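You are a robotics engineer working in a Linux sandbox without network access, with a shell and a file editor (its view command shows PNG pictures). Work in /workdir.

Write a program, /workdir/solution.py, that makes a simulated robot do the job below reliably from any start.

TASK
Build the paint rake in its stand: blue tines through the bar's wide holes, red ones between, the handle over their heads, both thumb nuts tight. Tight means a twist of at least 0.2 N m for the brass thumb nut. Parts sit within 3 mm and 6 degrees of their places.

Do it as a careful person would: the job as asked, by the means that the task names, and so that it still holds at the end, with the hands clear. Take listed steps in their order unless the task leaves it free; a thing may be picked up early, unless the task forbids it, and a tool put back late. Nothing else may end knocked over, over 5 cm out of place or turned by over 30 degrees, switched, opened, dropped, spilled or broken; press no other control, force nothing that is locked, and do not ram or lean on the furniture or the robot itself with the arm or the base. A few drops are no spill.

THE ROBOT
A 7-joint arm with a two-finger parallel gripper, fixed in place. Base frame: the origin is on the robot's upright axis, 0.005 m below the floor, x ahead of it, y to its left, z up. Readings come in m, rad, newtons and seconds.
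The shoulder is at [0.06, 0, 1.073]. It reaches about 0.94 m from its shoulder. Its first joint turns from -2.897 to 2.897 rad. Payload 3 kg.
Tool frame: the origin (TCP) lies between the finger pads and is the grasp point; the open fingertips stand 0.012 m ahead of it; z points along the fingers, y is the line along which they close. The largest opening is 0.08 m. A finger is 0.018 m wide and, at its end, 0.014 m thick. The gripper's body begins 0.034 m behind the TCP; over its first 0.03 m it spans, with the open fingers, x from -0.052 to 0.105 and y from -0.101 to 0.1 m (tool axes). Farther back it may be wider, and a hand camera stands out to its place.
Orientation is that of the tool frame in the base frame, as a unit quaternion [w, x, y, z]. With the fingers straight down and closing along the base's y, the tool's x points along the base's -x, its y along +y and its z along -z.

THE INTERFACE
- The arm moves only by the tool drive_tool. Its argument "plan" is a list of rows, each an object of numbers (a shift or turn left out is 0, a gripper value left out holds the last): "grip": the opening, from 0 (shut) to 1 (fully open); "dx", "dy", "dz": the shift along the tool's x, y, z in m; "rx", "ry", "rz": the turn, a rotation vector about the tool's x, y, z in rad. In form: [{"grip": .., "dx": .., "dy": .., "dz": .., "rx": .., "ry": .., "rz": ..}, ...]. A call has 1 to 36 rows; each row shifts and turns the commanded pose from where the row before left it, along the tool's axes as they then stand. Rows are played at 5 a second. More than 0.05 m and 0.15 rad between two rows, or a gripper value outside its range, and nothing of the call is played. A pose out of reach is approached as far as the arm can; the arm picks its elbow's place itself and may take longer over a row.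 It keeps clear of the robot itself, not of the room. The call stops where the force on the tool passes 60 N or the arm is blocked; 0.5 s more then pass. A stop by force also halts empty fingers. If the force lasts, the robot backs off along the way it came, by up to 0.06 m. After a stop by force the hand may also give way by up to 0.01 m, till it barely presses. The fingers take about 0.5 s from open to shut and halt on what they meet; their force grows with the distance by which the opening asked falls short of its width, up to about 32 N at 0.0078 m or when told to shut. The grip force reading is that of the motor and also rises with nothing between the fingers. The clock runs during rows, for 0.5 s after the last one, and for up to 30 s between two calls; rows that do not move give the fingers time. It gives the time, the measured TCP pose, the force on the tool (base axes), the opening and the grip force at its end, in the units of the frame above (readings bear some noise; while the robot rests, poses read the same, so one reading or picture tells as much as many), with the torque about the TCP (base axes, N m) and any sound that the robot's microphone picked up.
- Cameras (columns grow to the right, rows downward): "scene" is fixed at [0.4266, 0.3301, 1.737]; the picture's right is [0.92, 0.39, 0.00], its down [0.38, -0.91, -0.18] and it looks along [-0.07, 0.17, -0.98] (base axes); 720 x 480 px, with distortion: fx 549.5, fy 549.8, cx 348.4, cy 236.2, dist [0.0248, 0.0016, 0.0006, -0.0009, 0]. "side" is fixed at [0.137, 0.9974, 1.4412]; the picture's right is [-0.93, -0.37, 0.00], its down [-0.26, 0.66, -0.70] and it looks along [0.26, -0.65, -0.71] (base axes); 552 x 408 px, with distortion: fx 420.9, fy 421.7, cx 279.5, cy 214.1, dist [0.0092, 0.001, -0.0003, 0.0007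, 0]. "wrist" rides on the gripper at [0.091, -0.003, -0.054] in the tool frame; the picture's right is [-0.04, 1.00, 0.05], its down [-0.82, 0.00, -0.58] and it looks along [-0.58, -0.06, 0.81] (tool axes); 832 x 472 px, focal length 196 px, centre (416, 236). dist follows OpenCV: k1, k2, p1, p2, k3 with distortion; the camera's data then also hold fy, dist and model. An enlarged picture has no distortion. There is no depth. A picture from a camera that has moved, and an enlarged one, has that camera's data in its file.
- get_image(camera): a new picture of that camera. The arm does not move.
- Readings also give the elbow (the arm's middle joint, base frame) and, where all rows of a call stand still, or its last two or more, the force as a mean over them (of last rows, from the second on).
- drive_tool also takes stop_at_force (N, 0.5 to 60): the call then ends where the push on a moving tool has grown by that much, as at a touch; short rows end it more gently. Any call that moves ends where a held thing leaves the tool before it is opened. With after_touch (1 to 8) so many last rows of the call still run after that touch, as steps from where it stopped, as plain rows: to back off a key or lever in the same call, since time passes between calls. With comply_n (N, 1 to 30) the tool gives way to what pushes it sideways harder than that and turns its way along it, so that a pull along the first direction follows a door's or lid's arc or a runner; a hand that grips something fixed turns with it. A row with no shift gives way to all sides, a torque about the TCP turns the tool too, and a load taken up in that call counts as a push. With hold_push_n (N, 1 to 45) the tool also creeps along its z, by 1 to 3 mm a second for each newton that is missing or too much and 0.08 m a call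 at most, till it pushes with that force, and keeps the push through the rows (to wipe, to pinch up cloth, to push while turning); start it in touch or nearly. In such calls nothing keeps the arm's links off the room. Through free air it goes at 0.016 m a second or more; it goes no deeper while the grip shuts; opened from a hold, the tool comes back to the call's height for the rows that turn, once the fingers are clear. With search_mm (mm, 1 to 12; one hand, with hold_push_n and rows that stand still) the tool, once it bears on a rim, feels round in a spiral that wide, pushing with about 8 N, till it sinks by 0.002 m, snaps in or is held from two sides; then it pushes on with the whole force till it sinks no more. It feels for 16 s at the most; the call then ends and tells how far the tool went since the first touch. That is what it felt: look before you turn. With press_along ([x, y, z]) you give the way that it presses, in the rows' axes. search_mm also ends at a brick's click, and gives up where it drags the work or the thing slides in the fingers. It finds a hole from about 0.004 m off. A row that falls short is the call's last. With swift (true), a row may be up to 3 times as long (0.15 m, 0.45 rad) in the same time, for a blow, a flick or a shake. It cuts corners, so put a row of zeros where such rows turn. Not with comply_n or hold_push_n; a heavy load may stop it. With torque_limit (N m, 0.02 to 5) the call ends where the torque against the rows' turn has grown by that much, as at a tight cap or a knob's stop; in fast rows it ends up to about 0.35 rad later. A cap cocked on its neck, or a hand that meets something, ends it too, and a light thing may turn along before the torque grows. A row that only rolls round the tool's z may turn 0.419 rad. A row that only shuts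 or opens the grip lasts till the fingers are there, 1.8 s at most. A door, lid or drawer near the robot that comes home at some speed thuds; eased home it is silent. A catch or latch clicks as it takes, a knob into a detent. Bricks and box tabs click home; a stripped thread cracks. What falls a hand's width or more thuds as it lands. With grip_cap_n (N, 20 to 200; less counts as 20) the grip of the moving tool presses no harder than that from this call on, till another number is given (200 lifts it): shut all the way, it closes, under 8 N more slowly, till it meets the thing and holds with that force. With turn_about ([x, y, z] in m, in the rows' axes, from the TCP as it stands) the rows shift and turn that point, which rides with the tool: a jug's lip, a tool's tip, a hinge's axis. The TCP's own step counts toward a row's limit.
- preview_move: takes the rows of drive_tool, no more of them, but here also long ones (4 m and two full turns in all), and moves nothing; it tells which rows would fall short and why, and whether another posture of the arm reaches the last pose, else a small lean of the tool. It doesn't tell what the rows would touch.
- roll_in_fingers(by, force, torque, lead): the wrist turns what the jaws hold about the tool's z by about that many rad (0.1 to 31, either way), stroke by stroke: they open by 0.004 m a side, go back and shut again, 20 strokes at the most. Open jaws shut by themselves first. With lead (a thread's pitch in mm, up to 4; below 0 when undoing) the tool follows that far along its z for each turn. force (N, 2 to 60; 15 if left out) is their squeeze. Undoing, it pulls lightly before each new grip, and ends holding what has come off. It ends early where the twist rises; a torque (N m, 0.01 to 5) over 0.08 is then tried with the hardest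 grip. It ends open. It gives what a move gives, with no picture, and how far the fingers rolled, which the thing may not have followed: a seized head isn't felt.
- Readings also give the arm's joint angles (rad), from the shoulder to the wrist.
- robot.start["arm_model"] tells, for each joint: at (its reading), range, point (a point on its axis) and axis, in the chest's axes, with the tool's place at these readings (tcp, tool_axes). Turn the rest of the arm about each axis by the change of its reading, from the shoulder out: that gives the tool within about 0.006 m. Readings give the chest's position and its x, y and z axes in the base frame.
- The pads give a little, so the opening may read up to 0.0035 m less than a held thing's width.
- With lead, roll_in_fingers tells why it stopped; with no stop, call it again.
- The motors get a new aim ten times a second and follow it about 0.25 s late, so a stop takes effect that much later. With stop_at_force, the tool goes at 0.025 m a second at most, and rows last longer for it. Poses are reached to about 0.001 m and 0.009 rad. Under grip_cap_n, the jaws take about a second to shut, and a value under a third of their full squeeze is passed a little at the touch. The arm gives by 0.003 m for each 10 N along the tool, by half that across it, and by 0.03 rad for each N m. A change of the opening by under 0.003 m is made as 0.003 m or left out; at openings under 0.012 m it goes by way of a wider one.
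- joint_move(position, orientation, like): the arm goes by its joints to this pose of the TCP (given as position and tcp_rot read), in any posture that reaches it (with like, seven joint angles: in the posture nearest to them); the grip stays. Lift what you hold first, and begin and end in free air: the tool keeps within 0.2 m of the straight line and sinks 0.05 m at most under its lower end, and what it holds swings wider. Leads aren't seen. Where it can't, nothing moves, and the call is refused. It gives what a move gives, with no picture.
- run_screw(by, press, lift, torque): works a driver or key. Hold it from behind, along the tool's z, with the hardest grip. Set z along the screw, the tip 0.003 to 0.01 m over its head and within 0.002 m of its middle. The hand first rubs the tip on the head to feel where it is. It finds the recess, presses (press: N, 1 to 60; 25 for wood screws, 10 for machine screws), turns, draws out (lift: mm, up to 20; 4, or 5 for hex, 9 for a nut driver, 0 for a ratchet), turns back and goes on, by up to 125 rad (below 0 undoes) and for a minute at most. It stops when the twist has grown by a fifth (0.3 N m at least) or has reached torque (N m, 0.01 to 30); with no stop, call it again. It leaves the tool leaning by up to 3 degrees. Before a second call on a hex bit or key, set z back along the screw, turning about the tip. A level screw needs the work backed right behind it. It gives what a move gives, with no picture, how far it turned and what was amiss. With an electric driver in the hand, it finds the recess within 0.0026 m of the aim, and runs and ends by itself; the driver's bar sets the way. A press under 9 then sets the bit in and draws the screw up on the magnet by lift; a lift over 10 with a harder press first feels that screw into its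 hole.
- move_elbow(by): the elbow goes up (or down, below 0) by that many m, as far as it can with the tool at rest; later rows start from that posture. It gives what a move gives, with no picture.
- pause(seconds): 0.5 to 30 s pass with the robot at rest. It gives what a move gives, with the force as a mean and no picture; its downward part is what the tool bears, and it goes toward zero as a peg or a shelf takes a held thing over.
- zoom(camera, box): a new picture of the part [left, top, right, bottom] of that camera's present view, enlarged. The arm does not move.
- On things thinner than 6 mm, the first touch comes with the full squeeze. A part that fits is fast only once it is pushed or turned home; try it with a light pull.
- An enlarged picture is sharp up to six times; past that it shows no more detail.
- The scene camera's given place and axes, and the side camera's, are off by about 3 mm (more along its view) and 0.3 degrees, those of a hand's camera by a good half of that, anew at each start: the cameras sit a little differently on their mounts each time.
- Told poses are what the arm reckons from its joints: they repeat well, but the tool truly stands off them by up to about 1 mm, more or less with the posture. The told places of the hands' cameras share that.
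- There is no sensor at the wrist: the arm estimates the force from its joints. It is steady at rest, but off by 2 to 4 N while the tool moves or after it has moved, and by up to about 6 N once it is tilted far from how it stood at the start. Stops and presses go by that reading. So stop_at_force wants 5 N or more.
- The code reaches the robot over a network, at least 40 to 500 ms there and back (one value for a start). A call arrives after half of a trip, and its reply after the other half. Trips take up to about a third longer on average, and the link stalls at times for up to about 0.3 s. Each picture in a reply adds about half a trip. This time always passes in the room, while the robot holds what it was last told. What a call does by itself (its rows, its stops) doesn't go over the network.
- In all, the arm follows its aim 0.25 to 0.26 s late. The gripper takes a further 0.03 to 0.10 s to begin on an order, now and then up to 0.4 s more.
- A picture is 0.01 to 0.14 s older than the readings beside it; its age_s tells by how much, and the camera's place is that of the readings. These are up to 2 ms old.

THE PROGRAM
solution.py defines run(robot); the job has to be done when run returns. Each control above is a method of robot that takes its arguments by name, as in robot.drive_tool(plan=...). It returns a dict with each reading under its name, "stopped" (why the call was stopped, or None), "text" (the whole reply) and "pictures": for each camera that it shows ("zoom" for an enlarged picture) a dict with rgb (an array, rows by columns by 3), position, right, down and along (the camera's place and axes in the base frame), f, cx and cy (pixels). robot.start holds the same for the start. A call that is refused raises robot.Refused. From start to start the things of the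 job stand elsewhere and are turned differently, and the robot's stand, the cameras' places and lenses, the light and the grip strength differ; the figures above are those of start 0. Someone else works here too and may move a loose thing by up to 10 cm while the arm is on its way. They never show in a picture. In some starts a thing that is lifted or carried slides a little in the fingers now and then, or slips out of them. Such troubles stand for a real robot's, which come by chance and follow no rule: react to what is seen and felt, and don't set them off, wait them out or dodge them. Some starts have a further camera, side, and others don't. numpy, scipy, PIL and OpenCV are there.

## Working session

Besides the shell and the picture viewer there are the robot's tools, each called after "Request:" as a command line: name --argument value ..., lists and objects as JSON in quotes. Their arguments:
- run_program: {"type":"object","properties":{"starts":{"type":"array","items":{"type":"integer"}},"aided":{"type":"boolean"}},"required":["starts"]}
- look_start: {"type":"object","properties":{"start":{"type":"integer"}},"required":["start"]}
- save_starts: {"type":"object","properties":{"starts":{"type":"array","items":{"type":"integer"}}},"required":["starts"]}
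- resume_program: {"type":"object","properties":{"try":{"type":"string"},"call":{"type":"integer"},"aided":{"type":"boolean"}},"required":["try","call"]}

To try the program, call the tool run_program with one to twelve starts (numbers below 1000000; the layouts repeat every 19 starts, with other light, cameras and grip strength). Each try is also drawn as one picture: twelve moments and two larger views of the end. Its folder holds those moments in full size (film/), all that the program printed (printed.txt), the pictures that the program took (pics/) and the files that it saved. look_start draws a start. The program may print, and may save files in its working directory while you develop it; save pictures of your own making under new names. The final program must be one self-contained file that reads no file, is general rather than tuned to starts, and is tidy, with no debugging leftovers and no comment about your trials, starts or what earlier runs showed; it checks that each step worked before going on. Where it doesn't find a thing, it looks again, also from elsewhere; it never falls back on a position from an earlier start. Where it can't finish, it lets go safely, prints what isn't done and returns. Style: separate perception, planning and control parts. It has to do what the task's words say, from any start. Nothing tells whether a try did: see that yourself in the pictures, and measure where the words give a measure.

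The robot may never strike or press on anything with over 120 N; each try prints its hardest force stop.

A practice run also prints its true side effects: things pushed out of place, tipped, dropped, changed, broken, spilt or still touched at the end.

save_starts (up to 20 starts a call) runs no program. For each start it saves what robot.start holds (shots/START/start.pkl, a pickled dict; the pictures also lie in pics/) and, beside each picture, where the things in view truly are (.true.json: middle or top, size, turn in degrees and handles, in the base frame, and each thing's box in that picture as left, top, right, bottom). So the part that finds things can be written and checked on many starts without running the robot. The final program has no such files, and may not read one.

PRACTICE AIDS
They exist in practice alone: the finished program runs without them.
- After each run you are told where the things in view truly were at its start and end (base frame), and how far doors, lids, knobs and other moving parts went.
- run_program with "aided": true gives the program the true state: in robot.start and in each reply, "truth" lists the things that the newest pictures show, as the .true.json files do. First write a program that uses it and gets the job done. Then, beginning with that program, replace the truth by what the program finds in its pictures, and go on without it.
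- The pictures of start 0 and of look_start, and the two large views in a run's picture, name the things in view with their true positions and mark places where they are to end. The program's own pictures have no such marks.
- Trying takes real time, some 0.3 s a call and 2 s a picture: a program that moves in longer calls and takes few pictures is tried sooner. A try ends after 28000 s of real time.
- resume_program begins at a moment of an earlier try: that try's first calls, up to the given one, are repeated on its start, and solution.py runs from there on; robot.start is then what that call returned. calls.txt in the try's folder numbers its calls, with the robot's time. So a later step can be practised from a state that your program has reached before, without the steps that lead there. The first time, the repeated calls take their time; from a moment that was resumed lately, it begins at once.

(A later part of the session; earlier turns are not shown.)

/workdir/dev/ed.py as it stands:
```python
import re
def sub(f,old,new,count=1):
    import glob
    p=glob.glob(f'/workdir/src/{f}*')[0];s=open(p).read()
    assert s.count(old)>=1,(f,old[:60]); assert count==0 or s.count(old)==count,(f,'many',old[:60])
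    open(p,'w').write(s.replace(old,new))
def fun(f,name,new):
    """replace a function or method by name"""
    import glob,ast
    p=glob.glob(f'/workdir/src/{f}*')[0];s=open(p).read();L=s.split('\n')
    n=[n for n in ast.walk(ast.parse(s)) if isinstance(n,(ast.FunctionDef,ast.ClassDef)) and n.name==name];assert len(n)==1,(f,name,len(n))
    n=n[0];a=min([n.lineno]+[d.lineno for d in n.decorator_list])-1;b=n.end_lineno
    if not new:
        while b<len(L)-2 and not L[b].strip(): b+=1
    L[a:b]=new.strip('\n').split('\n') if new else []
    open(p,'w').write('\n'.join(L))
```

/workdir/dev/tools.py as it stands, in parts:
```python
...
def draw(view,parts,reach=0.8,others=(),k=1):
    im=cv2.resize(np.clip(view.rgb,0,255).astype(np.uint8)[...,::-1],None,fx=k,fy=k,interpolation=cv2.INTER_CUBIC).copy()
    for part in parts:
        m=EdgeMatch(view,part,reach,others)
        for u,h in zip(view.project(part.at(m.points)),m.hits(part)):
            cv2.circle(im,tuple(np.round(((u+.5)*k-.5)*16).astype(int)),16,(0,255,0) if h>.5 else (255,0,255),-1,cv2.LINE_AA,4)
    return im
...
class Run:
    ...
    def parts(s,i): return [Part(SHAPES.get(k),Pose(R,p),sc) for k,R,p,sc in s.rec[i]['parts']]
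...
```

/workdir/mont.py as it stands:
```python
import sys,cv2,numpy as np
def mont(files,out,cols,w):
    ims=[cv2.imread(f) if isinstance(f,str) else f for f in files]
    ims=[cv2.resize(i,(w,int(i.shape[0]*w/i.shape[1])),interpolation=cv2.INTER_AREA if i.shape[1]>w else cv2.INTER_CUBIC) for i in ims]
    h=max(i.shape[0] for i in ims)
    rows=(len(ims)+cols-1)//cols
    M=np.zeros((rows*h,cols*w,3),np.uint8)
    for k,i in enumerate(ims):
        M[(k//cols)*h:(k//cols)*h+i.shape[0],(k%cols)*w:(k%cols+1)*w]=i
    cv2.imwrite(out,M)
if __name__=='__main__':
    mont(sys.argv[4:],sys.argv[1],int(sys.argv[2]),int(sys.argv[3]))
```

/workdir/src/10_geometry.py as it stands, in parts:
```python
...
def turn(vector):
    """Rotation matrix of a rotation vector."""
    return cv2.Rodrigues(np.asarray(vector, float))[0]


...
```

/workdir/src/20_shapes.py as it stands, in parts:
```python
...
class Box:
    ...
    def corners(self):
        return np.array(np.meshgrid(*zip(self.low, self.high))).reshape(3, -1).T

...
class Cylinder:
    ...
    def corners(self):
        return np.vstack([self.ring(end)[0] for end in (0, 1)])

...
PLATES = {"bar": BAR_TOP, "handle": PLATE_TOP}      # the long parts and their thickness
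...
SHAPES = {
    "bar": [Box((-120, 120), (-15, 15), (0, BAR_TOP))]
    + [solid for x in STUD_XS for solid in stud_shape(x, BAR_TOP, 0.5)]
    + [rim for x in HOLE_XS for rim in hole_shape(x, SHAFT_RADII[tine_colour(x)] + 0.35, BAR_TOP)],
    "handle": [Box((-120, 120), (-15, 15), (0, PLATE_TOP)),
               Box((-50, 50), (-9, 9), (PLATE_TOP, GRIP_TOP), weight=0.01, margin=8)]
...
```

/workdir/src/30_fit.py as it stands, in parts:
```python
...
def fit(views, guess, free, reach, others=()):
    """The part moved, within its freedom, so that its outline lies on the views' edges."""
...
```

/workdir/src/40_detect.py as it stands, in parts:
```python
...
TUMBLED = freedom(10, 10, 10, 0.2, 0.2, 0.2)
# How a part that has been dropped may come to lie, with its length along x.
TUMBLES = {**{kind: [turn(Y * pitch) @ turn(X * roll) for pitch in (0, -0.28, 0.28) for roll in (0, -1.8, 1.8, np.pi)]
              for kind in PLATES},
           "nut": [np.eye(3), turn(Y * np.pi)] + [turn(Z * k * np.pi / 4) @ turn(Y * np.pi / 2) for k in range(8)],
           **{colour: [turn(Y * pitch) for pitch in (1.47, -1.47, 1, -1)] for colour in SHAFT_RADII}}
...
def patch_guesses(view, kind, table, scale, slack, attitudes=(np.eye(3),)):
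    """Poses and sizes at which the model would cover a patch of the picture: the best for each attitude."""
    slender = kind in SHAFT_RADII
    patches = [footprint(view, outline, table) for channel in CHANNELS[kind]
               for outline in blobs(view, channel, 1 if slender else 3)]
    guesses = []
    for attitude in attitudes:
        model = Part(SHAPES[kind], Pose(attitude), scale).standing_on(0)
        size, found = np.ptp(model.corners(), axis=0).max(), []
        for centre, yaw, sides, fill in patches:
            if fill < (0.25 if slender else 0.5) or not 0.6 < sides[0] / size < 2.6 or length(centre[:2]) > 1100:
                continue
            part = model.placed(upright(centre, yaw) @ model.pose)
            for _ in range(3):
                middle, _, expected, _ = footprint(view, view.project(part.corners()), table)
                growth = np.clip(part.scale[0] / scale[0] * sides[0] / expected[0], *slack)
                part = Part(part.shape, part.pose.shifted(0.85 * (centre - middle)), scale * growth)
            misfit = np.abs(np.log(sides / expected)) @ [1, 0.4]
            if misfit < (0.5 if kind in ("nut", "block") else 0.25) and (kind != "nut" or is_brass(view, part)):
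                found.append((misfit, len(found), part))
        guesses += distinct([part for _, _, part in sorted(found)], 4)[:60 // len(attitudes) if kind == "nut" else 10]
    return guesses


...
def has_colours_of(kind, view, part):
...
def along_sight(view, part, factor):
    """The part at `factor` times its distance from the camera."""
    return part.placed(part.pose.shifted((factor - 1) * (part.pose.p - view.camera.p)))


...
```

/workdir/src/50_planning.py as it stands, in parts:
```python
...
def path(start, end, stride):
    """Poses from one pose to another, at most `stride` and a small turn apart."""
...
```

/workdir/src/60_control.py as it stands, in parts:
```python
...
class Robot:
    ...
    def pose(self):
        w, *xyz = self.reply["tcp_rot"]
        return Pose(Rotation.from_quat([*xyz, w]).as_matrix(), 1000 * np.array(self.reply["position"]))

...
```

```bash
cd /workdir && cat src/70_job*
```

```text
# =============================================================================
# Control: the job
# =============================================================================

ATTEMPTS = 6
TWIST_ASKED, TWIST_AIMED = 0.2, 0.33    # N m
THREAD_LEAD = 1.0 / (2 * np.pi)         # mm for each radian


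class Job:
    def __init__(self, robot):
        self.robot = robot
        self.bench = Bench(robot)
        self.troubles = (Failure, robot.api.Refused, ValueError)
        self.blocked = []       # grasps that the fingers did not get down to
        self.again = False      # whether the present step has gone wrong before

    def steps(self):
        return ([("finding the parts", self.bench.survey), ("the bar in the stand", self.seat_bar)]
                + [(f"tine {number} ({tine_colour(x)})", partial(self.set_tine, x))
                   for number, x in enumerate(HOLE_XS[::-1], 1)]
                + [("the handle", self.lay_handle),
                   ("the first nut", partial(self.start_nut, STUD_XS[0], 1.8)),
                   ("the second nut", partial(self.start_nut, STUD_XS[1], 0.7)),
                   ("tightening the nuts", self.tighten_nuts), ("the last check", self.centre_rake)])

    def work(self, steps):
        """Does the steps in order.  Returns those that are not done."""
        for index, (name, step) in enumerate(steps):
            self.blocked = []
            trace('STEP', name, self)
            for attempt in range(ATTEMPTS):
                self.again = attempt > 0
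                try:
                    step()
                    break
                except self.troubles as trouble:
                    print(f"{name}: {trouble}")
                    trace('TROUBLE', name, trouble)
                    self.back_off()
                    trace('AGAIN', name, self)
            else:
                return steps[index:]
        return []

    def back_off(self):
        """Draws the hand up out of the work, and notes where a part was lost."""
        robot, bench = self.robot, self.bench
        robot.play([robot.aim] * 6)
        if bench.load and not robot.holds:
            lost = bench.held()
            bench.note(bench.load, lost.placed(upright(lost.pose.p, lost.pose.yaw)).standing_on(bench.table))
            bench.load = None
        elif robot.holds and not bench.load:
            self.release()
        robot.play(path(robot.aim, robot.aim.at_height(max(bench.level(), robot.aim.p[2])), 15))
        if robot.contorted:
            with suppress(robot.api.Refused):
                robot.straighten(bench.level() + 200)

    def withdraw(self):
        """Puts down what the hand still holds and takes it well clear of the work."""
        robot, bench = self.robot, self.bench
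        try:
            if bench.load:
                self.set_down()
        except self.troubles:
            robot.feel(robot.aim.at_height(bench.table), stride=4)
            self.release()
        robot.play(path(robot.aim, robot.aim.at_height(max(bench.table + 260, robot.aim.p[2])), 25))

    # ---- handling ----------------------------------------------------------

    def pick(self, kind, part, options):
        """Takes a part by the best of some grasps, after a last look at it."""
        robot, bench = self.robot, self.bench
        obstacles = bench.obstacles(part)
        grasp, opening = best_option(unlike(options, self.blocked), obstacles)
        hemmed_in = len(self.blocked) >= (1 if clearance(grasp, opening, obstacles) < 0 else 3)
        if stretch(grasp) > FULL_REACH + 2 or hemmed_in and part.foot < bench.table + 15:
            self.rake_out(part)
            raise Failure("the part could not be grasped where it lay and has been drawn aside")
        self.blocked.append(grasp)
        bench.go(grasp.shifted(Z * 28), opening)
        view = robot.look(part.corners())
        seen = fit([view], part, sliding(part), 3)
        trace('  last look', view, seen, seen.pose.p - part.pose.p)
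        if seen.support < 0.5 or kind in SHAFT_RADII and head_colour(view, seen) != kind:
            self.blocked.pop()
            raise Failure("the part is no longer where it was")
        if kind in PLATES:
            grasp = seen.pose @ part.pose.inverse() @ grasp
        else:
            grasp = grasp.shifted((seen.middle - part.middle) * [1, 1, 0])
        above = grasp.shifted(Z * 18)
        reached = robot.play(path(robot.aim, above, 4) + path(above, grasp, 4), stop_at_force=8)
        require(reached or robot.pose.p[2] < grasp.p[2] + 2, "something is in the fingers' way")
        robot.set_jaws(0)
        width = {"bar": BAR_WIDTH, "handle": GRIP_WIDTH, "nut": 2 * NUT_RADIUS}.get(kind, 2 * HEAD_RADIUS)
        if not robot.holds or part.pose.tilt < 0.5 and abs(robot.opening - width * bench.scale[1]) > 3:
            robot.set_jaws(opening)
            raise Failure("the fingers missed the part")
        self.blocked = []
        bench.take(kind, seen)

    def rake_out(self, part):
        """Draws a part to a better place under one fingertip."""
        robot, bench = self.robot, self.bench
        obstacles = bench.obstacles(part)
        touch, opening = best_option(raking_options(part), obstacles)
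        bench.go(within_reach(touch.shifted(Z * 25), FULL_REACH), opening)
        robot.feel(touch.shifted(-Z), stride=3, force=10)
        require(robot.pose.p[2] < touch.p[2] + 4, "something is in the hand's way")
        robot.drag(raking_shift(part, bench.spots, obstacles), 9)
        robot.rise(25)
        self.blocked = []

    def release(self):
        self.robot.set_jaws(self.robot.opening + 12)
        self.bench.load = None

    def look_at_load(self, points=None):
        """Measures how the part sits in the fingers.  Returns the view, which holds some points too."""
        robot, bench = self.robot, self.bench
        require(robot.holds, "the part slipped out of the fingers")
        view = robot.look(None if points is None else np.vstack([bench.held().corners(), points]))
        part = held_part(view, bench.load, bench.grip, bench.scale)
        trace('  in hand', view, part, bench.grip.p, (view.hand.pose.inverse() @ part.pose).p, np.degrees(turn_vector((view.hand.pose.inverse() @ part.pose).R @ FINGERS_DOWN)))
        if part.support > 0.45:
            bench.grip = view.hand.pose.inverse() @ part.pose
        return replace(view, load=bench.held(view.hand.pose))

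    def lower_load(self, attitude):
        """Lowers what the hand holds on to a free place of the table, well within reach."""
        robot, bench = self.robot, self.bench
        require(bench.spots, "no free place is known")
        options = parking_options(bench.held(Pose()), attitude, robot.opening + 12, bench.spots, bench.obstacles())
        facing = facing_and_lean(robot.aim)[0]
        goal, _ = best_option([(tool, opening, drawback + abs(facing_and_lean(tool)[0] - facing))
                               for tool, opening, drawback in options], bench.obstacles())
        bench.go(goal.shifted(Z * 14))
        robot.feel(goal.shifted(-Z * 1.5), stride=2)
        require(robot.holds, "the part slipped out of the fingers")
        bench.note(bench.load, bench.held().standing_on(bench.table))

    def set_down(self, pitch=None):
        """Puts down what the hand holds, with the tool pitched as now or as told."""
        robot = self.robot
        pitch = np.arcsin(robot.aim.R[2, 0]) if pitch is None else pitch
        self.lower_load(turn(Y * np.clip(pitch, LEAST_PITCH, MOST_PITCH)))
        self.release()
        robot.play([robot.aim] * 4)
        robot.rise(30, stride=10)

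    def tip_over(self):
        """Leans a long part on its edge and pushes it over, towards upright."""
        robot, bench = self.robot, self.bench
        self.lower_load(turn(X * np.copysign(MOST_LEAN, -bench.grip.R[1, 2])))
        robot.grip, bench.load = robot.opening + 7, None
        robot.play(path(robot.aim, robot.aim.shifted(Z - 28 * unit(robot.aim.R[:, 2] * [1, 1, 0])), 2))
        robot.rise(50, stride=10)

    def fetch_long_part(self, kind):
        """Takes the bar or the handle, after righting it if it has rolled over."""
        for _ in range(4):
            part = self.bench.locate(kind)
            if not quarter_turns(part):
                self.pick(kind, part, bar_grasps(part) if kind == "bar" else handle_grasps(part))
                return
            self.pick(kind, part, edge_grasps(kind, part))
            self.tip_over()
        raise Failure(f"the {kind} cannot be set upright")

    def place_long_part(self, kind, find_seat, headroom):
        """Fetches the bar or the handle and brings it down on its seat.  Returns the seat."""
        robot, bench = self.robot, self.bench
        seat, offsets = find_seat(), probing_offsets(1.3)
        if not bench.load:
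            self.fetch_long_part(kind)
        for count, offset in enumerate(offsets[:3] + offsets[:1] + offsets[3:9]):
            seat = find_seat() if count == 3 else seat
            seat = turned_towards(seat, facing_along(seat))
            above = (seat.pose @ bench.grip.inverse()).shifted(Z * (headroom + 15))
            robot.travel(above, bench.level(above) if self.again or count == 3 else above.p[2])
            self.look_at_load()
            goal = seat.pose @ Pose(p=offset) @ bench.grip.inverse()
            robot.settle(goal.shifted(Z * (headroom + 3)), bench.grip([(-110, 0, 0), (110, 0, 0)]), 0.45)
            touched = not robot.feel(goal.shifted(-Z * 5), stride=1.5)
            trace('  down', robot.pose.p - goal.p, touched)
            self.look_at_load()
            if np.abs((bench.held().corners() - seat.corners())[:, 2]).max() < 3.5:
                return seat
            require(touched, "the stand is no longer where it was")
            robot.move(robot.aim.at_height(goal.p[2] + headroom + 15), stride=10)
        raise Failure("the part does not go down on its seat")

    # ---- the bar -----------------------------------------------------------

    def seat_bar(self):
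        robot, bench = self.robot, self.bench
        if bench.bar:
            bench.note("stand", bench.bar.carrying("stand", -Z * SEAT).standing_on(bench.table))
            bench.seen["bar"], bench.bar = [bench.bar], None
        seat = self.place_long_part("bar", lambda: bench.locate("stand").carrying("bar", Z * SEAT),
                                    (STAND_TOP - SEAT) * bench.scale[2])
        pull = pull_needed(seat.at([(x, 0, NUT_SEAT + FINGERTIP) for x in STUD_XS]))
        if pull.any():
            robot.feel(robot.aim.shifted(pull), stride=0.4, force=40)
        seat = bench.held()
        self.release()
        bench.bar, bench.seen["stand"] = seat.placed(upright(seat.pose.p, seat.pose.yaw)), []
        bar = fit([bench.inspect_rake()], bench.bar, RESTING, 3)
        trace('bar seated', bar, bar.pose.p[2] - bench.table - SEAT * bench.scale[2])
        require(np.abs(bar.at([(x, 0, -SEAT) for x in STUD_XS])[:, 2] - bench.table).max() < 3.5,
                "the bar lies on the stand's rim")

    # ---- the tines ---------------------------------------------------------

    def draw_tine(self, colour):
        """Draws a tine out of the block, which is first pulled nearer if it is out of reach."""
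        robot, bench = self.robot, self.bench
        heads = {seat: bench.seen["block"][0].carrying("head", seat) for seat in BLOCK_SEATS if bench.stock[seat]}
        seats = sorted(heads, key=lambda seat: length(heads[seat].pose.p - SHOULDER))
        pull = pull_needed([head.pose.p + Z * FINGERTIP for head in heads.values()])
        if pull.any():
            self.pick(bench.stock[seats[0]], heads[seats[0]], makeshift_grasps(heads[seats[0]]))
            robot.feel(robot.aim.shifted(pull + 8 * unit(pull)), stride=0.5, force=25)
            self.release()
            raise Failure("the block was out of reach and has been drawn nearer")
        seat = next(seat for seat in seats if bench.stock[seat] == colour)
        self.pick(colour, heads[seat], upright_grasps(heads[seat], 24, bench.bar.pose.yaw))
        bench.stock[seat] = None
        bench.grip = Pose(FINGERS_DOWN, bench.grip.p * Z)
        robot.rise(SHAFT * bench.scale[2] + 8)

    def gather_tine(self, colour):
        """Picks up a tine that has fallen, so that the leaning hand can hold it upright."""
        bench = self.bench
        for _ in range(4):
            tine = bench.locate(colour)
            self.pick(colour, tine, fallen_tine_grasps(tine))
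            if abs(righting_pitch(bench.grip)) < 0.9 and length(bench.grip(Z * HEAD_TOP / 2)) < 14:
                return
            self.set_down()
        raise Failure("the fallen tine cannot be taken by its head")

    def fetch_tine(self, x):
        bench, colour = self.bench, tine_colour(x)
        if self.again or colour not in bench.stock.values():
            bench.take_stock()
        left = list(bench.stock.values()).count(colour)
        wanted = sum(tine_colour(hole) == colour for hole in HOLE_XS if hole <= x)
        if not left or left < wanted and bench.seen.get(colour):
            self.gather_tine(colour)
        else:
            self.draw_tine(colour)

    def insert_tine(self, x):
        """Feels the tine into its hole: all the way, or half way if the hand has to lean."""
        robot, bench = self.robot, self.bench
        shaft, yaw = Z * SHAFT * bench.scale[2], bench.bar.pose.yaw
        leaning = abs(righting_pitch(bench.grip)) > 0.35
        end = shaft / 2 if leaning else -Z * 1.5

        def seated(facing):
            return upright(bench.bar.at((x, 0, BAR_TOP)), facing) @ bench.grip.inverse()

        if leaning:
            options = [(seated(facing).shifted(end), 30, 0) for facing in all_round(10)]
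            yaw = (best_option(options, bench.obstacles())[0] @ bench.grip).yaw
        bench.go(seated(yaw).shifted(shaft + Z * 12))
        for offset in [np.zeros(3)] + probing_offsets(2.0):
            view = self.look_at_load(bench.bar.at([(x - 35, y, BAR_TOP) for y in (-20, 20)]))
            require(leaning or bench.track_bar(view), "the stand is no longer where it was")
            goal = seated(yaw)
            robot.settle(goal.shifted(shaft + Z * 2 + offset), bench.grip([-shaft]), 0.5)
            robot.feel(goal.shifted(shaft - Z * 10 + offset))
            if robot.pose.p[2] < (goal.p + shaft)[2] - 5:
                robot.feel(goal.shifted(shaft - Z * 14 + leaning * offset), stride=2, force=12)
                robot.feel(goal.shifted(end + leaning * offset), stride=3, force=12)
                trace('  tine down', robot.pose.p - goal.p)
                if leaning or robot.pose.p[2] < goal.p[2] + 15:
                    return
            robot.move(robot.aim.at_height((goal.p + shaft)[2] + 12), stride=10)
        raise Failure("the tine does not go into its hole")

    def press_home(self, x):
        """Presses down a tine that stands high in this hole.  Tells whether one sits there afterwards."""
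        robot, bench = self.robot, self.bench
        for _ in range(3):
            head = head_in_bar(bench.inspect_rake(), bench.bar, x, SHAFT - 8)
            seat = bench.bar.at((x, 0, BAR_TOP))
            if head is None or head.pose.p[2] < seat[2] + 2:
                return head is not None
            touching = tool_at(head.at(Z * HEAD_TOP) + Z * FINGERTIP, bench.bar.pose.yaw)
            bench.go(touching.shifted(Z * 10), 0)
            robot.feel(touching.shifted(seat - head.pose.p - Z * 2), stride=2, force=12)
        raise Failure("the tine sticks in its hole")

    def set_tine(self, x):
        robot, bench = self.robot, self.bench
        if bench.load:
            bench.inspect_rake()
        if bench.load or not (self.again and self.press_home(x)):
            if not bench.load:
                self.fetch_tine(x)
            self.insert_tine(x)
            self.release()
            robot.rise(30)
            seat = bench.bar.carrying("head", (x, 0, BAR_TOP))
            head = head_in_bar(robot.look(seat.corners(), 25), bench.bar, x, 0)
            require(head and head.support > 0.7 and head.pose.p[2] < seat.pose.p[2] + 1.5 or self.press_home(x),
                    "the tine is not in its hole")
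        bench.seen[tine_colour(x)] = []
        bench.fitted.append(("head", (x, 0, BAR_TOP)))

    # ---- the handle --------------------------------------------------------

    def find_handle_seat(self):
        self.bench.inspect_rake()
        return self.bench.bar.carrying("handle", HANDLE_SEAT)

    def handle_is_on(self):
        bench = self.bench
        view, seat = bench.inspect_rake(), bench.bar.carrying("handle", HANDLE_SEAT)
        handle = fit([view], seat, RESTING, 3, [bench.bar] + bench.rake("nut"))
        trace('handle seated', view, handle, seat.pose.inverse()(handle.pose.p))
        holes = [(x, 0, PLATE_TOP) for x in STUD_XS]
        return handle.support > 0.5 and np.abs(handle.at(holes) - seat.at(holes)).max() < 3

    def lay_handle(self):
        bench = self.bench
        if ("handle", HANDLE_SEAT) in bench.fitted:
            bench.note("handle", bench.bar.carrying(*bench.fitted.pop()))
        self.place_long_part("handle", self.find_handle_seat, (STUD_TOP - HANDLE_SEAT[2]) * bench.scale[2])
        self.release()
        bench.fitted.append(("handle", HANDLE_SEAT))
        require(self.handle_is_on(), "the handle does not lie on the tines' heads")

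    # ---- the nuts ----------------------------------------------------------

    def round_nut(self, gap):
        """The opening that leaves a gap on each side of a nut."""
        return 2 * (NUT_RADIUS * self.bench.scale[0] + gap)

    def fetch_nut(self):
        """Takes a nut upright, after bringing it nearer or turning it collar down if need be."""
        bench, opening = self.bench, self.round_nut(7)
        for _ in range(6):
            nut = bench.locate("nut")
            if nut.pose.tilt > 0.1:
                options = righting_grasps(nut, opening) + makeshift_grasps(nut)
            else:
                options = upright_grasps(nut, opening, facing_across(bench.bar))
                options += makeshift_grasps(nut, (0, -10, 10, -20, 20))
            self.pick("nut", nut, options)
            if abs(righting_pitch(bench.grip)) < 0.05 and abs(bench.grip.R[1, 2]) < 0.1:
                bench.grip = Pose(FINGERS_DOWN, bench.grip.p * Z)
                return
            self.set_down(righting_pitch(bench.grip))
        raise Failure("the nut cannot be taken upright")

    def slip_on_nut(self, x):
        """Lowers the nut over its stud until it meets the thread, and gives it a first turn."""
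        robot, bench = self.robot, self.bench
        stud, views = bench.bar.carrying("stud", (x, 0, 0)), []
        least, most = self.arc_round(bench.bar.carrying("nut", (x, 0, NUT_SEAT)))
        facing = np.clip(facing_across(bench.bar) + 0.6, min(least + 1.5, most), most)
        for yaw in (max(facing - 1.2, least), facing):
            bench.go(upright(stud.at(Z * STUD_TOP) + Z * 22, yaw) @ bench.grip.inverse())
            views.append(self.look_at_load(stud.corners()))
        found = fit(views, stud, freedom(2, 2, 1), 2.5)
        trace('  stud', views[0], found, found.pose.p - stud.pose.p)
        trace('  stud', views[1], found)
        require(found.support > 0.4, "the stand is no longer where it was")
        for offset in probing_offsets(1.1):
            goal = upright(found.at(Z * STUD_TOP) + offset, facing) @ bench.grip.inverse()
            robot.settle(goal.shifted(Z * 3), bench.grip([(0, 0, 0)]), 0.35)
            robot.feel(goal.shifted(-Z * 17))
            trace('  nut down', robot.pose.p - goal.p)
            if robot.holds and robot.pose.p[2] < goal.p[2] - 5:
                bench.bar = bench.bar.placed(bench.bar.pose.shifted((found.pose.p - stud.pose.p) * [1, 1, 0]))
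                nut, bench.load = bench.held(), None
                robot.run_on(min(1.5, facing - least), self.round_nut(4), 0.2)
                return self.nut_on_stud(nut.placed(upright(nut.pose.p, 0)), (0, -4, 4))
            robot.move(goal.shifted(Z * 8))
            self.look_at_load(stud.corners())
        raise Failure("the nut does not go over its stud")

    def arc_round(self, nut):
        return free_arc(nut.pose.p + Z * NUT_GRASP, self.round_nut(4), self.bench.obstacles(nut))

    def nut_on_stud(self, guess, rises=(0, -3, 3)):
        """The nut on a stud as the camera sees it from where it is, or None."""
        guesses = [guess.placed(guess.pose.shifted(Z * rise)) for rise in rises]
        view = self.robot.look(np.vstack([nut.corners() for nut in guesses]), 15)
        nut = best_fit([view], guesses, freedom(1.5, 1.5, 3), 3)
        trace('  nut on stud', view, nut, 'gap', self.bench.bar.pose.inverse()(nut.pose.p)[2] - NUT_SEAT * nut.scale[2], view.hand.pose.inverse()(nut.pose.p))
        return nut if nut.support > 0.65 and is_brass(view, nut) else None

    def reach_nut(self, x):
        """Lowers the open fingers round the nut on a stud.  Returns the nut, or None if there is none."""
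        bench = self.bench
        bench.inspect_rake()
        seat = bench.bar.carrying("nut", (x, 0, NUT_SEAT))
        facing = np.clip(facing_across(bench.bar) + 1.0, *self.arc_round(seat))
        bench.go(tool_at(seat.pose.p + Z * 42, facing), self.round_nut(4))
        nut = self.nut_on_stud(seat, (0, 3, 6, 9))
        if nut:
            require(self.robot.feel(tool_at(nut.pose.p + Z * NUT_GRASP, facing), stride=4, force=9),
                    "something is in the fingers' way")
        return nut

    def swing_back(self, nut, angle):
        """Turns the open fingers back round a nut for a stroke.  Returns the turn that there is room for."""
        least, most = self.arc_round(nut)
        facing = np.clip(facing_and_lean(self.robot.aim)[0], min(least + angle, most), most)
        self.robot.swing_to(tool_at(nut.pose.p + Z * NUT_GRASP, facing))
        return min(angle, facing - least)

    def run_down(self, x, nut, slack):
        """Runs the nut between the open fingers down to `slack` above the handle."""
        for _ in range(5):
            require(nut, "the nut is not on its stud")
            goal = self.bench.bar.at((x, 0, NUT_SEAT))[2] + slack
            if nut.pose.p[2] < goal + 0.3:
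                return
            goal = max(goal, nut.pose.p[2] - 2.9)
            for _ in range(12):
                if nut.pose.p[2] > goal + 0.1:
                    angle = self.swing_back(nut, (nut.pose.p[2] - goal) / THREAD_LEAD)
                    turned = self.robot.run_on(angle, self.round_nut(4))
                    nut = nut.placed(nut.pose.shifted(-Z * THREAD_LEAD * turned))
            nut = self.nut_on_stud(nut)
        raise Failure("the nut does not run down its thread")

    def start_nut(self, x, slack):
        """Screws a nut on loosely: one tight nut alone would lever the handle up."""
        bench, nut = self.bench, None
        if bench.load:
            bench.inspect_rake()
        elif self.again:
            nut = self.reach_nut(x)
        if not (nut or bench.load):
            self.fetch_nut()
        self.run_down(x, nut or self.slip_on_nut(x), slack)
        bench.fitted.append(("nut", (x, 0, NUT_SEAT)))

    def tighten_nut(self, x):
        """Turns a nut until it resists firmly or the pads slip on it.  Returns the twist reached."""
        nut, twists, idle, turned = self.reach_nut(x), [0.0], [self.robot.moment], 0
        while turned < 14 and max(twists) < TWIST_AIMED and sum(twist > TWIST_ASKED for twist in twists) < 2:
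            require(nut, "a nut is not on its stud")
            angle = self.swing_back(nut, 1.9 if twists[-1] > TWIST_ASKED else 2.9)
            twists.append(self.robot.wind(angle, self.round_nut(4), TWIST_AIMED + 0.03, idle))
            nut, turned = self.nut_on_stud(nut), turned + max(angle, 1)
        trace('tightened', x, np.array(twists), nut)
        return max(twists)

    def tighten_nuts(self):
        """Tightens the nuts in turn, twice over, since each may settle the handle under the other."""
        if not self.again:
            self.run_down(STUD_XS[0], self.reach_nut(STUD_XS[0]), 0.7)
        twists = [self.tighten_nut(x) for x in STUD_XS * (1 if self.again else 2)]
        require(min(twists[-2:]) > TWIST_ASKED, "a nut does not get tight")
        print("The nuts held twists of {:.2f} and {:.2f} N m.".format(*twists[-2:]))

    def centre_rake(self):
        """Checks the finished rake, and shifts it back if the twisting has pushed it aside in the stand."""
        robot, bench = self.robot, self.bench
        for _ in range(3):
            require(self.handle_is_on(), "the handle does not lie on the tines' heads")
            offset = (bench.stand.pose.p - bench.bar.pose.p) * [1, 1, 0]
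            trace('off centre', offset)
            if length(offset) < 1.2:
                return
            handle = bench.bar.carrying("handle", HANDLE_SEAT)
            grasp, opening = best_option(handle_grasps(handle), bench.obstacles(handle))
            bench.go(grasp.shifted(Z * 28), opening)
            robot.feel(grasp, stride=4)
            robot.set_jaws(0)
            robot.feel(grasp.shifted(offset), stride=0.3, force=15)
            self.release()
        require(length(offset) < 3, "the rake sits askew in the stand")


def run(robot):
    job = Job(Robot(robot))
    left = job.work(job.steps())
    job.withdraw()
    print("Not done: " + ", ".join(name for name, _ in left) if left else "The rake is built and both nuts are tight.")
```

```bash
cd /workdir && cat dev/tracer.py dev/chaos.py dev/tools.py lg.sh resume.py show.py
```

```text
# ---- development tracing (not part of the final program) ----
import pickle as _pickle, traceback as _tb, time as _time
np.set_printoptions(precision=2, suppress=True, linewidth=250)
_S = dict(t0=_time.time(), log=None, pics=0, calls=globals().get('_CALL0', 0), rec=[], ids={})
_make_view = make_view
def make_view(picture, hand):
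    v = _make_view(picture, hand); _S['ids'][id(v.rgb)] = picture.get('_n'); return v
def _kind(p):
    return next((k for k, s in SHAPES.items() if s is p.shape), 'part')
def _src(a):
    if isinstance(a, Part): return f"Part(SHAPES[{_kind(a)!r}],{_src(a.pose)},{_src(a.scale)})"
    if isinstance(a, Pose): return f"Pose({_src(a.R)},{_src(a.p)})"
    if isinstance(a, np.ndarray): return f"np.array({a.tolist()}).reshape({a.shape})"
    if isinstance(a, dict): return '{' + ','.join(f'{k!r}:{_src(v)}' for k, v in a.items() if k not in ('robot', 'bench', 'troubles')) + '}'
    if isinstance(a, list): return '[' + ','.join(map(_src, a)) + ']'
    if isinstance(a, tuple): return '(' + ''.join(_src(b) + ',' for b in a) + ')'
    return repr(a)
def _fmt(a):
    if isinstance(a, ValueError): return _tb.format_exc()
    if isinstance(a, Job):
        open(f"state_{_S['calls']}.txt", 'w').write(_src((vars(a), vars(a.bench), a.robot.mount_error, a.robot.grip, a.robot.aim)))
        return f"at call {_S['calls']} real {_time.time() - _S['t0']:.0f} cpu {_time.process_time():.0f}"
    if isinstance(a, Part): return f"<{_kind(a)} {a.pose.p} yaw {np.degrees(a.pose.yaw):.2f} tilt {np.degrees(a.pose.tilt):.1f} sup {a.support:.2f}>"
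    if isinstance(a, View): return f"[pic {_S['ids'].get(id(a.rgb))} rec {len(_S['rec'])}]"
    if isinstance(a, Pose): return f"<{a.p} {np.degrees(turn_vector(a.R))}>"
    if isinstance(a, (float, np.floating)): return f"{a:.2f}"
    return str(a)
def trace(*args):
    print(*map(_fmt, args), file=_S['log'], flush=True)
    v = next((a for a in args if isinstance(a, View)), None)
    if v is not None:
        dots = []
        for p in args:
            if isinstance(p, Part):
                m = EdgeMatch(v, p, 0.8); dots.append(np.column_stack([v.project(p.at(m.points)), m.hits(p)]).astype(np.float32))
        _S['rec'].append(dict(tag=args[0].strip(), pic=_S['ids'].get(id(v.rgb)), cam=(v.camera.R, v.camera.p), hand=(v.hand.pose.R, v.hand.pose.p, 2 * v.hand.shape[-3].low[1]),
            parts=[(_kind(p), p.pose.R, p.pose.p, p.scale) for p in args if isinstance(p, Part)], dots=dots))
class _Proxy:
    def __init__(s, api): s._a = api; s.start = api.start; s.Refused = api.Refused; s._last = set()
    def __getattr__(s, name):
        def call(**k):
            d = {a: b for a, b in k.items() if a != 'plan'}
            try: r = getattr(s._a, name)(**k)
            except s._a.Refused as e:
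                trace('  # REFUSED', name, d, e); raise
            _S['calls'] += 1
            for p in r.get('pictures', {}).values(): p['_n'] = _S['pics']; _S['pics'] += 1
            if 'position' in r and not r.get('pictures'):
                known = ('clock', 'position', 'tcp_rot', 'wrist_force', 'moment', 'opening', 'grip_force', 'joint', 'elbow', 'chest', 'mean force', 'stopped')
                extra = [l for l in r['text'].split('\n') if not l.startswith(known)]
                trace(f"  #{_S['calls']}", name[:5], len(k.get('plan', [])), d or '', 't', r['clock'], np.array(r['position']) * 1000, 'F', r['wrist_force'], 'Mz', r['moment'][2], 'open', r['opening'] * 1000, r['grip_force'], 'q', np.array(r['joint angles'])[2:], *(['STOP', r['stopped'].replace('the force on the tool changed by as much as was asked', 'TOUCH').split('; the commanded')[0]] if r['stopped'] else []), *extra)
            if r.get('truth'):
                now = {(t['name'], tuple(t['centre']), t['yaw'], t['tilt']) for t in r['truth'] if any(w in t['name'] for w in ('rake', 'tine', 'nut'))}
                if now - s._last: trace('  truth', *sorted(now - s._last))
                s._last |= now
            return r
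        return call
_run = run
def run(robot):
    _S['log'] = open('log.txt', 'w'); t0 = _time.time()
    try: _run(_Proxy(robot))
    except Exception:
        trace('CRASH', _tb.format_exc()); print('CRASH', _tb.format_exc()[-300:])
    trace('END real', _time.time() - t0, 'pics', _S['pics'])
    _pickle.dump(_S['rec'], open('rec.pkl', 'wb'))
_trace0 = trace
def trace(*args):
    _trace0(*args)
    if _time.time() - _S['t0'] > globals().get('_LIMIT', 2000) and args[0] not in ('CRASH', 'END'): raise KeyError('development time limit')


_C = dict(armed=False, count=0, job=None)
_play = Robot.play
def _chaos_play(self, poses, **o):
    if _C['armed'] and self.holds and _C['job'].bench.load and not o:
        if _C['count'] < len(poses):
            k = _C['count']; _C['armed'] = False
            _play(self, poses[:k + 1]); trace('TESTDROP', self.pose.p)
            self.grip = self.opening + 7; _play(self, (poses[k + 1:k + 3] or [self.aim])); self.grip = 0; _play(self, [self.aim])
            self.reply['stopped'] = 'TEST DROP'
            return False
        _C['count'] -= len(poses)
    return _play(self, poses, **o)
Robot.play = _chaos_play
_steps = Job.steps
def _chaos_steps(self):
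    _C['job'] = self; rng = np.random.default_rng(int(abs(self.robot.pose.p[0]) * 10) + globals().get('_SEED', 0))
    def wrap_step(name, step):
        def go():
            if not self.again:
                _C['armed'] = any(w in name for w in _DROP); _C['count'] = int(rng.integers(2, 12))
            step()
        return go
    return [(n, wrap_step(n, s)) for n, s in _steps(self)][:_LAST]
Job.steps = _chaos_steps
import glob,json,pickle,os,sys,time
exec(''.join(open(f).read() for f in sorted(glob.glob('/workdir/src/*.py'))))
sys.path.insert(0,'/workdir')
from mont import mont
np.set_printoptions(precision=2,suppress=True,linewidth=200)
def truth(s):
    seen={}
    for f in glob.glob(f'/workdir/shots/{s}/pics/*.true.json'):
        for th in json.load(open(f))['things']: seen[(th['name'],tuple(th['centre']))]=th
    return list(seen.values())
def true_scale(T):
    t=[q for q in T if 'rake stand' in q['name']][0]
    b=[q for q in T if 'rake bar' in q['name']][0]
    s=(t['size'][0]+b['size'][0])/.502;return np.array([s,s,(t['size'][2]+b['size'][2])/.112])
def true_parts(T,kind):
    sc=true_scale(T);name={'bar':'rake bar','stand':'rake stand','handle':'rake handle','nut':'thumb nut','block':'tine block','head':' tine'}[kind]
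    out=[]
    for t in T:
        if t['name'].endswith(name):
            p=np.array(t['centre'])*1000;p[2]=t['foot_top_z'][0]*1000+(44*sc[2] if kind=='head' else 0)
            out.append(Part(SHAPES[kind],upright(p,np.radians(t['yaw'])),sc))
    return out
def tool_of(r):
    q=r['tcp_rot'];return Pose(Rotation.from_quat([q[1],q[2],q[3],q[0]]).as_matrix(),np.array(r['position'])*1000)
def draw(view,parts,reach=0.8,others=(),k=1):
    im=cv2.resize(np.clip(view.rgb,0,255).astype(np.uint8)[...,::-1],None,fx=k,fy=k,interpolation=cv2.INTER_CUBIC).copy()
    for part in parts:
        m=EdgeMatch(view,part,reach,others)
        for u,h in zip(view.project(part.at(m.points)),m.hits(part)):
            cv2.circle(im,tuple(np.round(((u+.5)*k-.5)*16).astype(int)),16,(0,255,0) if h>.5 else (255,0,255),-1,cv2.LINE_AA,4)
    return im
def trace(*a): pass
class Run:
    def __init__(s,d):
        s.d=glob.glob(f'/workdir/runs/{d}')[0];s.rec=pickle.load(open(s.d+'/rec.pkl','rb'))
        s.files=[f for f in sorted(glob.glob(s.d+'/pics/*.png'),key=lambda f:int(os.path.basename(f).split('_')[0])) if not os.path.basename(f).startswith('000')]
    def view(s,i):
        r=s.rec[i];f=s.files[r['pic']];p=json.load(open(f[:-3]+'json'));p['rgb']=cv2.imread(f)[...,::-1]
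        return replace(make_view(p,hand_model(Pose(*r['hand'][:2]),r['hand'][2])),camera=Pose(*r['cam']))
    def parts(s,i): return [Part(SHAPES.get(k),Pose(R,p),sc) for k,R,p,sc in s.rec[i]['parts']]
    def image(s,i):
        im=np.clip(s.view(i).rgb,0,255).astype(np.uint8)[...,::-1].copy()
        for d in s.rec[i]['dots']:
            for u in d: cv2.circle(im,tuple(np.round(u[:2]*16).astype(int)),14,(0,255,0) if u[2]>.5 else (255,0,255),-1,cv2.LINE_AA,4)
        cv2.putText(im,f"{i} {s.rec[i]['tag']}",(5,25),0,.8,(0,255,255),2);return im
#!/bin/bash
# lg.sh RUN [pattern] : the log without calls
f=$(ls -d /workdir/runs/${1/_/_start})/log.txt
grep -vE '^  #|^  truth|^      moved|^    settle|sighting|  scan' $f | grep -E "${2:-.}" | cut -c1-${W:-230}
# resume.py RUN 'step name prefix' : builds a solution.py that goes on from that step of an earlier try
import sys,re,glob,os
d=glob.glob(f"/workdir/runs/{sys.argv[1].replace('_','_start')}")[0]
a=sys.argv[2]
m=re.search(r'^(STEP|AGAIN) (.*?) at call (%s) '%a if a.isdigit() else r'^(STEP) (%s.*?) at call (\d+)'%re.escape(a),open(d+'/log.txt').read(),re.M)
again,name,call=m.group(1)=='AGAIN',m.group(2),int(m.group(3))
n=int(sys.argv[3]) if len(sys.argv)>3 else 99
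open('/workdir/dev/resume_extra.py','w').write(f'''

_CALL0 = {call}
def run(robot):
    job = Job(Robot(robot))
    j, b, job.robot.mount_error, job.robot.grip, job.robot.aim = {open(d+f'/state_{call}.txt').read()}
    vars(job).update(j); vars(job.bench).update(b)
    if 'before' in globals(): before(job)
    steps = job.steps()
    steps = steps[[n for n, _ in steps].index({name!r}):][:{n}]
    first = steps[0][1]
    def step():
        job.again = job.again or {again}
        first()
    left = job.work([({name!r}, step)] + steps[1:])
    job.withdraw()
    print('left', [n for n, _ in left])
''')
os.system('/workdir/build.sh dev /workdir/dev/resume_extra.py '+' '.join(sys.argv[4:]));print(os.path.basename(d),call)
exec(open('/workdir/dev/tools.py').read())
ims=[]
for a in sys.argv[1:]:
    if '_' in a: R=Run(a.replace('_','_start'))
    elif a.lstrip('-').isdigit(): ims.append(R.image(int(a)%len(R.rec)))
    else: ims+=[R.image(i) for i,r in enumerate(R.rec) if r['tag']==a]
n=len(ims);mont(ims,'/workdir/v/m1.png',1 if n==1 else 2 if n<=4 else 3,832 if n<=2 else 700 if n<=4 else 560)
```

```bash
cd /workdir && ./lg.sh 021_23 | head -60; python3 show.py 021_23 17 18 19 20
```

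```text
STEP finding the parts at call 2 real 1 cpu 0
bar [pic 2 rec 0] <bar [301.47 555.76 748.36] yaw 149.29 tilt 0.0 sup 0.00>
calibrated [-0.92 -1.49  1.85] [ 0.39 -1.78  0.02] <bar [303.32 554.78 742.74] yaw 149.19 tilt 0.0 sup 0.88> [95.92 95.92 99.02]
survey [pic 1 rec 8] <stand [383.14 694.58 742.74] yaw 147.83 tilt 0.0 sup 0.77> <handle [574.84 407.18 742.74] yaw 143.12 tilt 0.0 sup 0.92> <block [161.95 733.02 742.74] yaw 137.67 tilt 0.0 sup 0.60> <nut [544.41 610.72 742.74] 
inspect stand [pic 10 rec 9] <stand [380.75 691.83 742.74] yaw 147.80 tilt 0.0 sup 0.71>
clutter 5676 4331
STEP the bar in the stand at call 27 real 32 cpu 7
inspect bar [pic 14 rec 13] <bar [303.34 554.71 742.74] yaw 149.18 tilt 0.0 sup 0.99>
      option <[303.32 554.68 756.46] [173.53 -47.83   0.  ]> 44.78 stretch 529.16 room 45.89 cost 2.65
  last look [pic 15 rec 14] <bar [303.26 554.94 742.65] yaw 149.17 tilt 0.0 sup 0.98> [-0.07  0.26 -0.32]
TROUBLE the bar in the stand a move was cut short (stopped in row 6: the held thing left the tool; the commanded pose is now the measured one)
AGAIN the bar in the stand at call 37 real 43 cpu 7
  candidates bar [pic 16 rec 15]
inspect bar [pic 16 rec 16] None <bar [313.81 572.96 742.74] yaw 139.14 tilt 0.0 sup 0.00>
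  candidates bar [pic 17 rec 17]
  candidates bar [pic 18 rec 18]
  candidates bar [pic 19 rec 19]
  candidates bar [pic 20 rec 20]
  candidates bar [pic 21 rec 21]
  candidates bar [pic 22 rec 22]
  candidates bar [pic 23 rec 23]
  candidates bar [pic 24 rec 24]
  candidates bar [pic 25 rec 25]
  candidates bar [pic 26 rec 26]
  candidates bar [pic 27 rec 27]
  candidates bar [pic 28 rec 28]
  candidates bar [pic 29 rec 29]
  candidates bar [pic 30 rec 30]
  candidates bar [pic 31 rec 31]
  candidates bar [pic 32 rec 32]
TROUBLE the bar in the stand the bar was not found
AGAIN the bar in the stand at call 73 real 95 cpu 23
  candidates bar [pic 33 rec 33]
  candidates bar [pic 34 rec 34]
  candidates bar [pic 35 rec 35]
  candidates bar [pic 36 rec 36]
  candidates bar [pic 37 rec 37]
  candidates bar [pic 38 rec 38]
  candidates bar [pic 39 rec 39]
  candidates bar [pic 40 rec 40]
  candidates bar [pic 41 rec 41]
  candidates bar [pic 42 rec 42]
  candidates bar [pic 43 rec 43]
  candidates bar [pic 44 rec 44]
TROUBLE the bar in the stand the bar was not found
AGAIN the bar in the stand at call 99 real 128 cpu 34
  candidates bar [pic 45 rec 45]
  candidates bar [pic 46 rec 46]
  candidates bar [pic 47 rec 47]
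  candidates bar [pic 48 rec 48]
  candidates bar [pic 49 rec 49]
  candidates bar [pic 50 rec 50]
  candidates bar [pic 51 rec 51]
  candidates bar [pic 52 rec 52]
  candidates bar [pic 53 rec 53]
  candidates bar [pic 54 rec 54]
  candidates bar [pic 55 rec 55]
  candidates bar [pic 56 rec 56]
TROUBLE the bar in the stand the bar was not found
AGAIN the bar in the stand at call 125 real 163 cpu 45
```

View /workdir/v/m1.png

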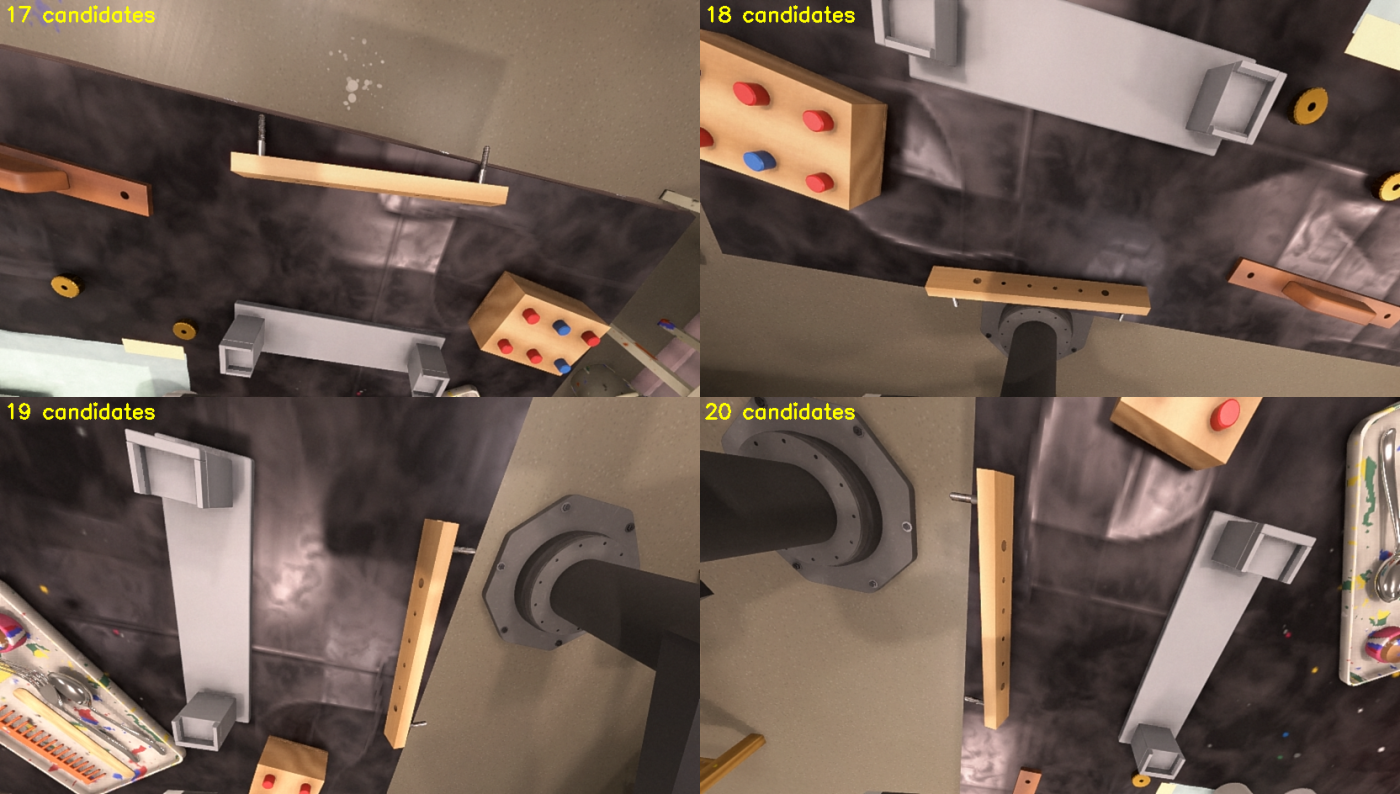

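```bash
cd /workdir && cat > /tmp/t2.py <<'E'
exec(open('dev/tools.py').read())
R=Run('021_start23');b=R.parts(13)[0];table=b.pose.p[2];scale=b.scale
ims=[]
for i in (17,18,19,20):
    view=R.view(i)
    G=patch_guesses(view,'bar',table,scale,(1,1.5),TUMBLES['bar'])
    print(i,len(G))
    out=[]
    for g in G:
        g2=replace(along_sight(view,g,scale[0]/g.scale[0]),scale=scale)
        p=fit([view],g2,TUMBLED,6)
        out.append((p.support,g,p))
    out.sort(key=lambda a:-a[0])
    for s,g,p in out[:5]: print('  ',round(s,2),g.scale[0]/scale[0],round(np.degrees(g.pose.tilt)),p.middle,round(np.degrees(p.pose.tilt)),round(p.foot-table,1),has_colours_of('bar',view,p))
    ims.append(draw(view,[o[2] for o in out[:1]]))
mont(ims,'/workdir/v/m1.png',2,700)
E
python3 /tmp/t2.py
```

```text
17 84
   0.88 1.0113385300543485 103 [279.79 533.35 758.45] 81 0.4 False
   0.76 1.4015878456539517 103 [345.49 658.76 834.49] 135 68.1 False
   0.72 1.5 103 [264.88 468.89 867.87] 94 82.2 False
   0.56 1.5 103 [293.48 451.21 871.52] 93 85.1 False
   0.41 1.0 180 [280.9  526.17 771.14] 171 3.2 False
18 93
   0.8 1.011425956338014 103 [271.84 520.42 760.07] 123 -12.9 False
   0.69 1.0 103 [377.79 707.58 786.41] 102 15.8 False
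   0.65 1.0 103 [386.81 700.7  789.05] 102 -7.5 False
   0.58 1.0 103 [360.83 682.92 792.13] 91 -12.5 False
   0.57 1.0 103 [365.32 680.74 785.44] 91 2.9 False
19 23
   0.82 1.0037005698053032 103 [284.25 521.9  761.37] 80 2.2 False
   0.56 1.0131430151665521 0 [278.86 522.49 759.84] 16 -11.4 False
   0.42 1.0 180 [282.67 529.13 750.78] 169 -18.0 False
   0.35 1.005297645268879 0 [279.21 522.59 768.95] 3 1.4 False
   0.34 1.0 16 [283.84 526.59 788.51] 18 -3.9 False
20 48
   0.46 1.0103843486575685 103 [270.35 518.18 764.75] 103 -2.1 False
   0.36 1.0103842291257985 103 [286.03 527.47 763.99] 102 1.1 False
   0.34 1.2081596511080732 103 [343.65 714.63 807.  ] 124 39.3 False
   0.34 1.0 180 [349.84 843.71 753.5 ] 176 -20.3 False
   0.33 1.0378500134521083 164 [340.04 807.52 808.68] 160 8.1 False
```

```bash
cd /workdir && cp -r src dev/src_v4 && python3 - <<'E'
import sys;sys.path.insert(0,'dev')
from ed import *
sub('40','''# How a part that has been dropped may come to lie, with its length along x.
TUMBLES = {**{kind: [turn(Y * pitch) @ turn(X * roll) for pitch in (0, -0.28, 0.28) for roll in (0, -1.8, 1.8, np.pi)]
              for kind in PLATES},
''','''# How a part that has been dropped may come to lie, with its length along x.
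TUMBLES = {**{kind: [turn(Y * pitch) @ turn(X * roll) for pitch, roll in product((0, -0.28, 0.28), rolls)]
              for kind, rolls in (("bar", (0, -1.57, 1.57, -1.93, 1.93)), ("handle", (0, -1.76, 1.76, np.pi)))},
''')
sub('40','''        size, found = np.ptp(model.corners(), axis=0).max(), []
''','''        model = replace(model, shape=model.shape[:1]) if kind == "bar" else model     # its studs have no colour
        size, found = np.ptp(model.corners(), axis=0).max(), []
''')
sub('40','''                found.append((misfit, len(found), part))
''','''                found.append((misfit, len(found), replace(part, shape=SHAPES[kind])))
''')
E
python3 /tmp/t2.py
```

```text
17 65
   0.92 1.0119288298635323 90 [277.85 514.06 759.21] 99 -4.9 False
   0.9 1.0 111 [279.97 514.76 759.13] 102 0.1 False
   0.87 1.0119290081222638 90 [279.25 533.59 758.73] 81 -0.9 False
   0.87 1.0040735799578604 111 [279.23 533.6  758.75] 81 -1.0 False
   0.86 1.0 90 [276.63 513.45 766.65] 99 7.1 False
18 40
   0.96 1.0051093300993528 90 [280.91 517.54 758.67] 110 -0.0 True
   0.96 1.0 111 [280.91 517.55 758.67] 110 -0.0 True
   0.87 1.0051092107837536 90 [280.91 534.02 758.75] 71 0.1 True
   0.64 1.112089742509619 90 [515.8  474.02 830.52] 81 36.6 False
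   0.57 1.0 111 [281.67 527.91 751.94] 123 -18.8 False
19 24
   0.92 1.0 111 [280.9  517.54 759.21] 110 0.2 True
   0.92 1.0 90 [280.9  517.53 759.21] 110 0.2 True
   0.91 1.0037669677695897 90 [280.9  517.52 759.1 ] 110 0.2 True
   0.85 1.0 90 [280.9  533.89 759.28] 70 0.4 True
   0.78 1.0149832389199458 90 [276.75 546.52 768.14] 101 -7.7 False
20 39
   0.95 1.0 90 [280.72 517.65 759.03] 110 0.3 True
   0.95 1.0017447397902535 111 [280.72 517.66 759.01] 110 0.3 True
   0.89 1.0 90 [306.94 174.32 785.79] 90 -5.4 False
   0.87 1.0 90 [280.72 533.95 758.98] 70 0.3 True
   0.84 1.0 90 [334.02 175.22 785.82] 90 -6.5 False
```

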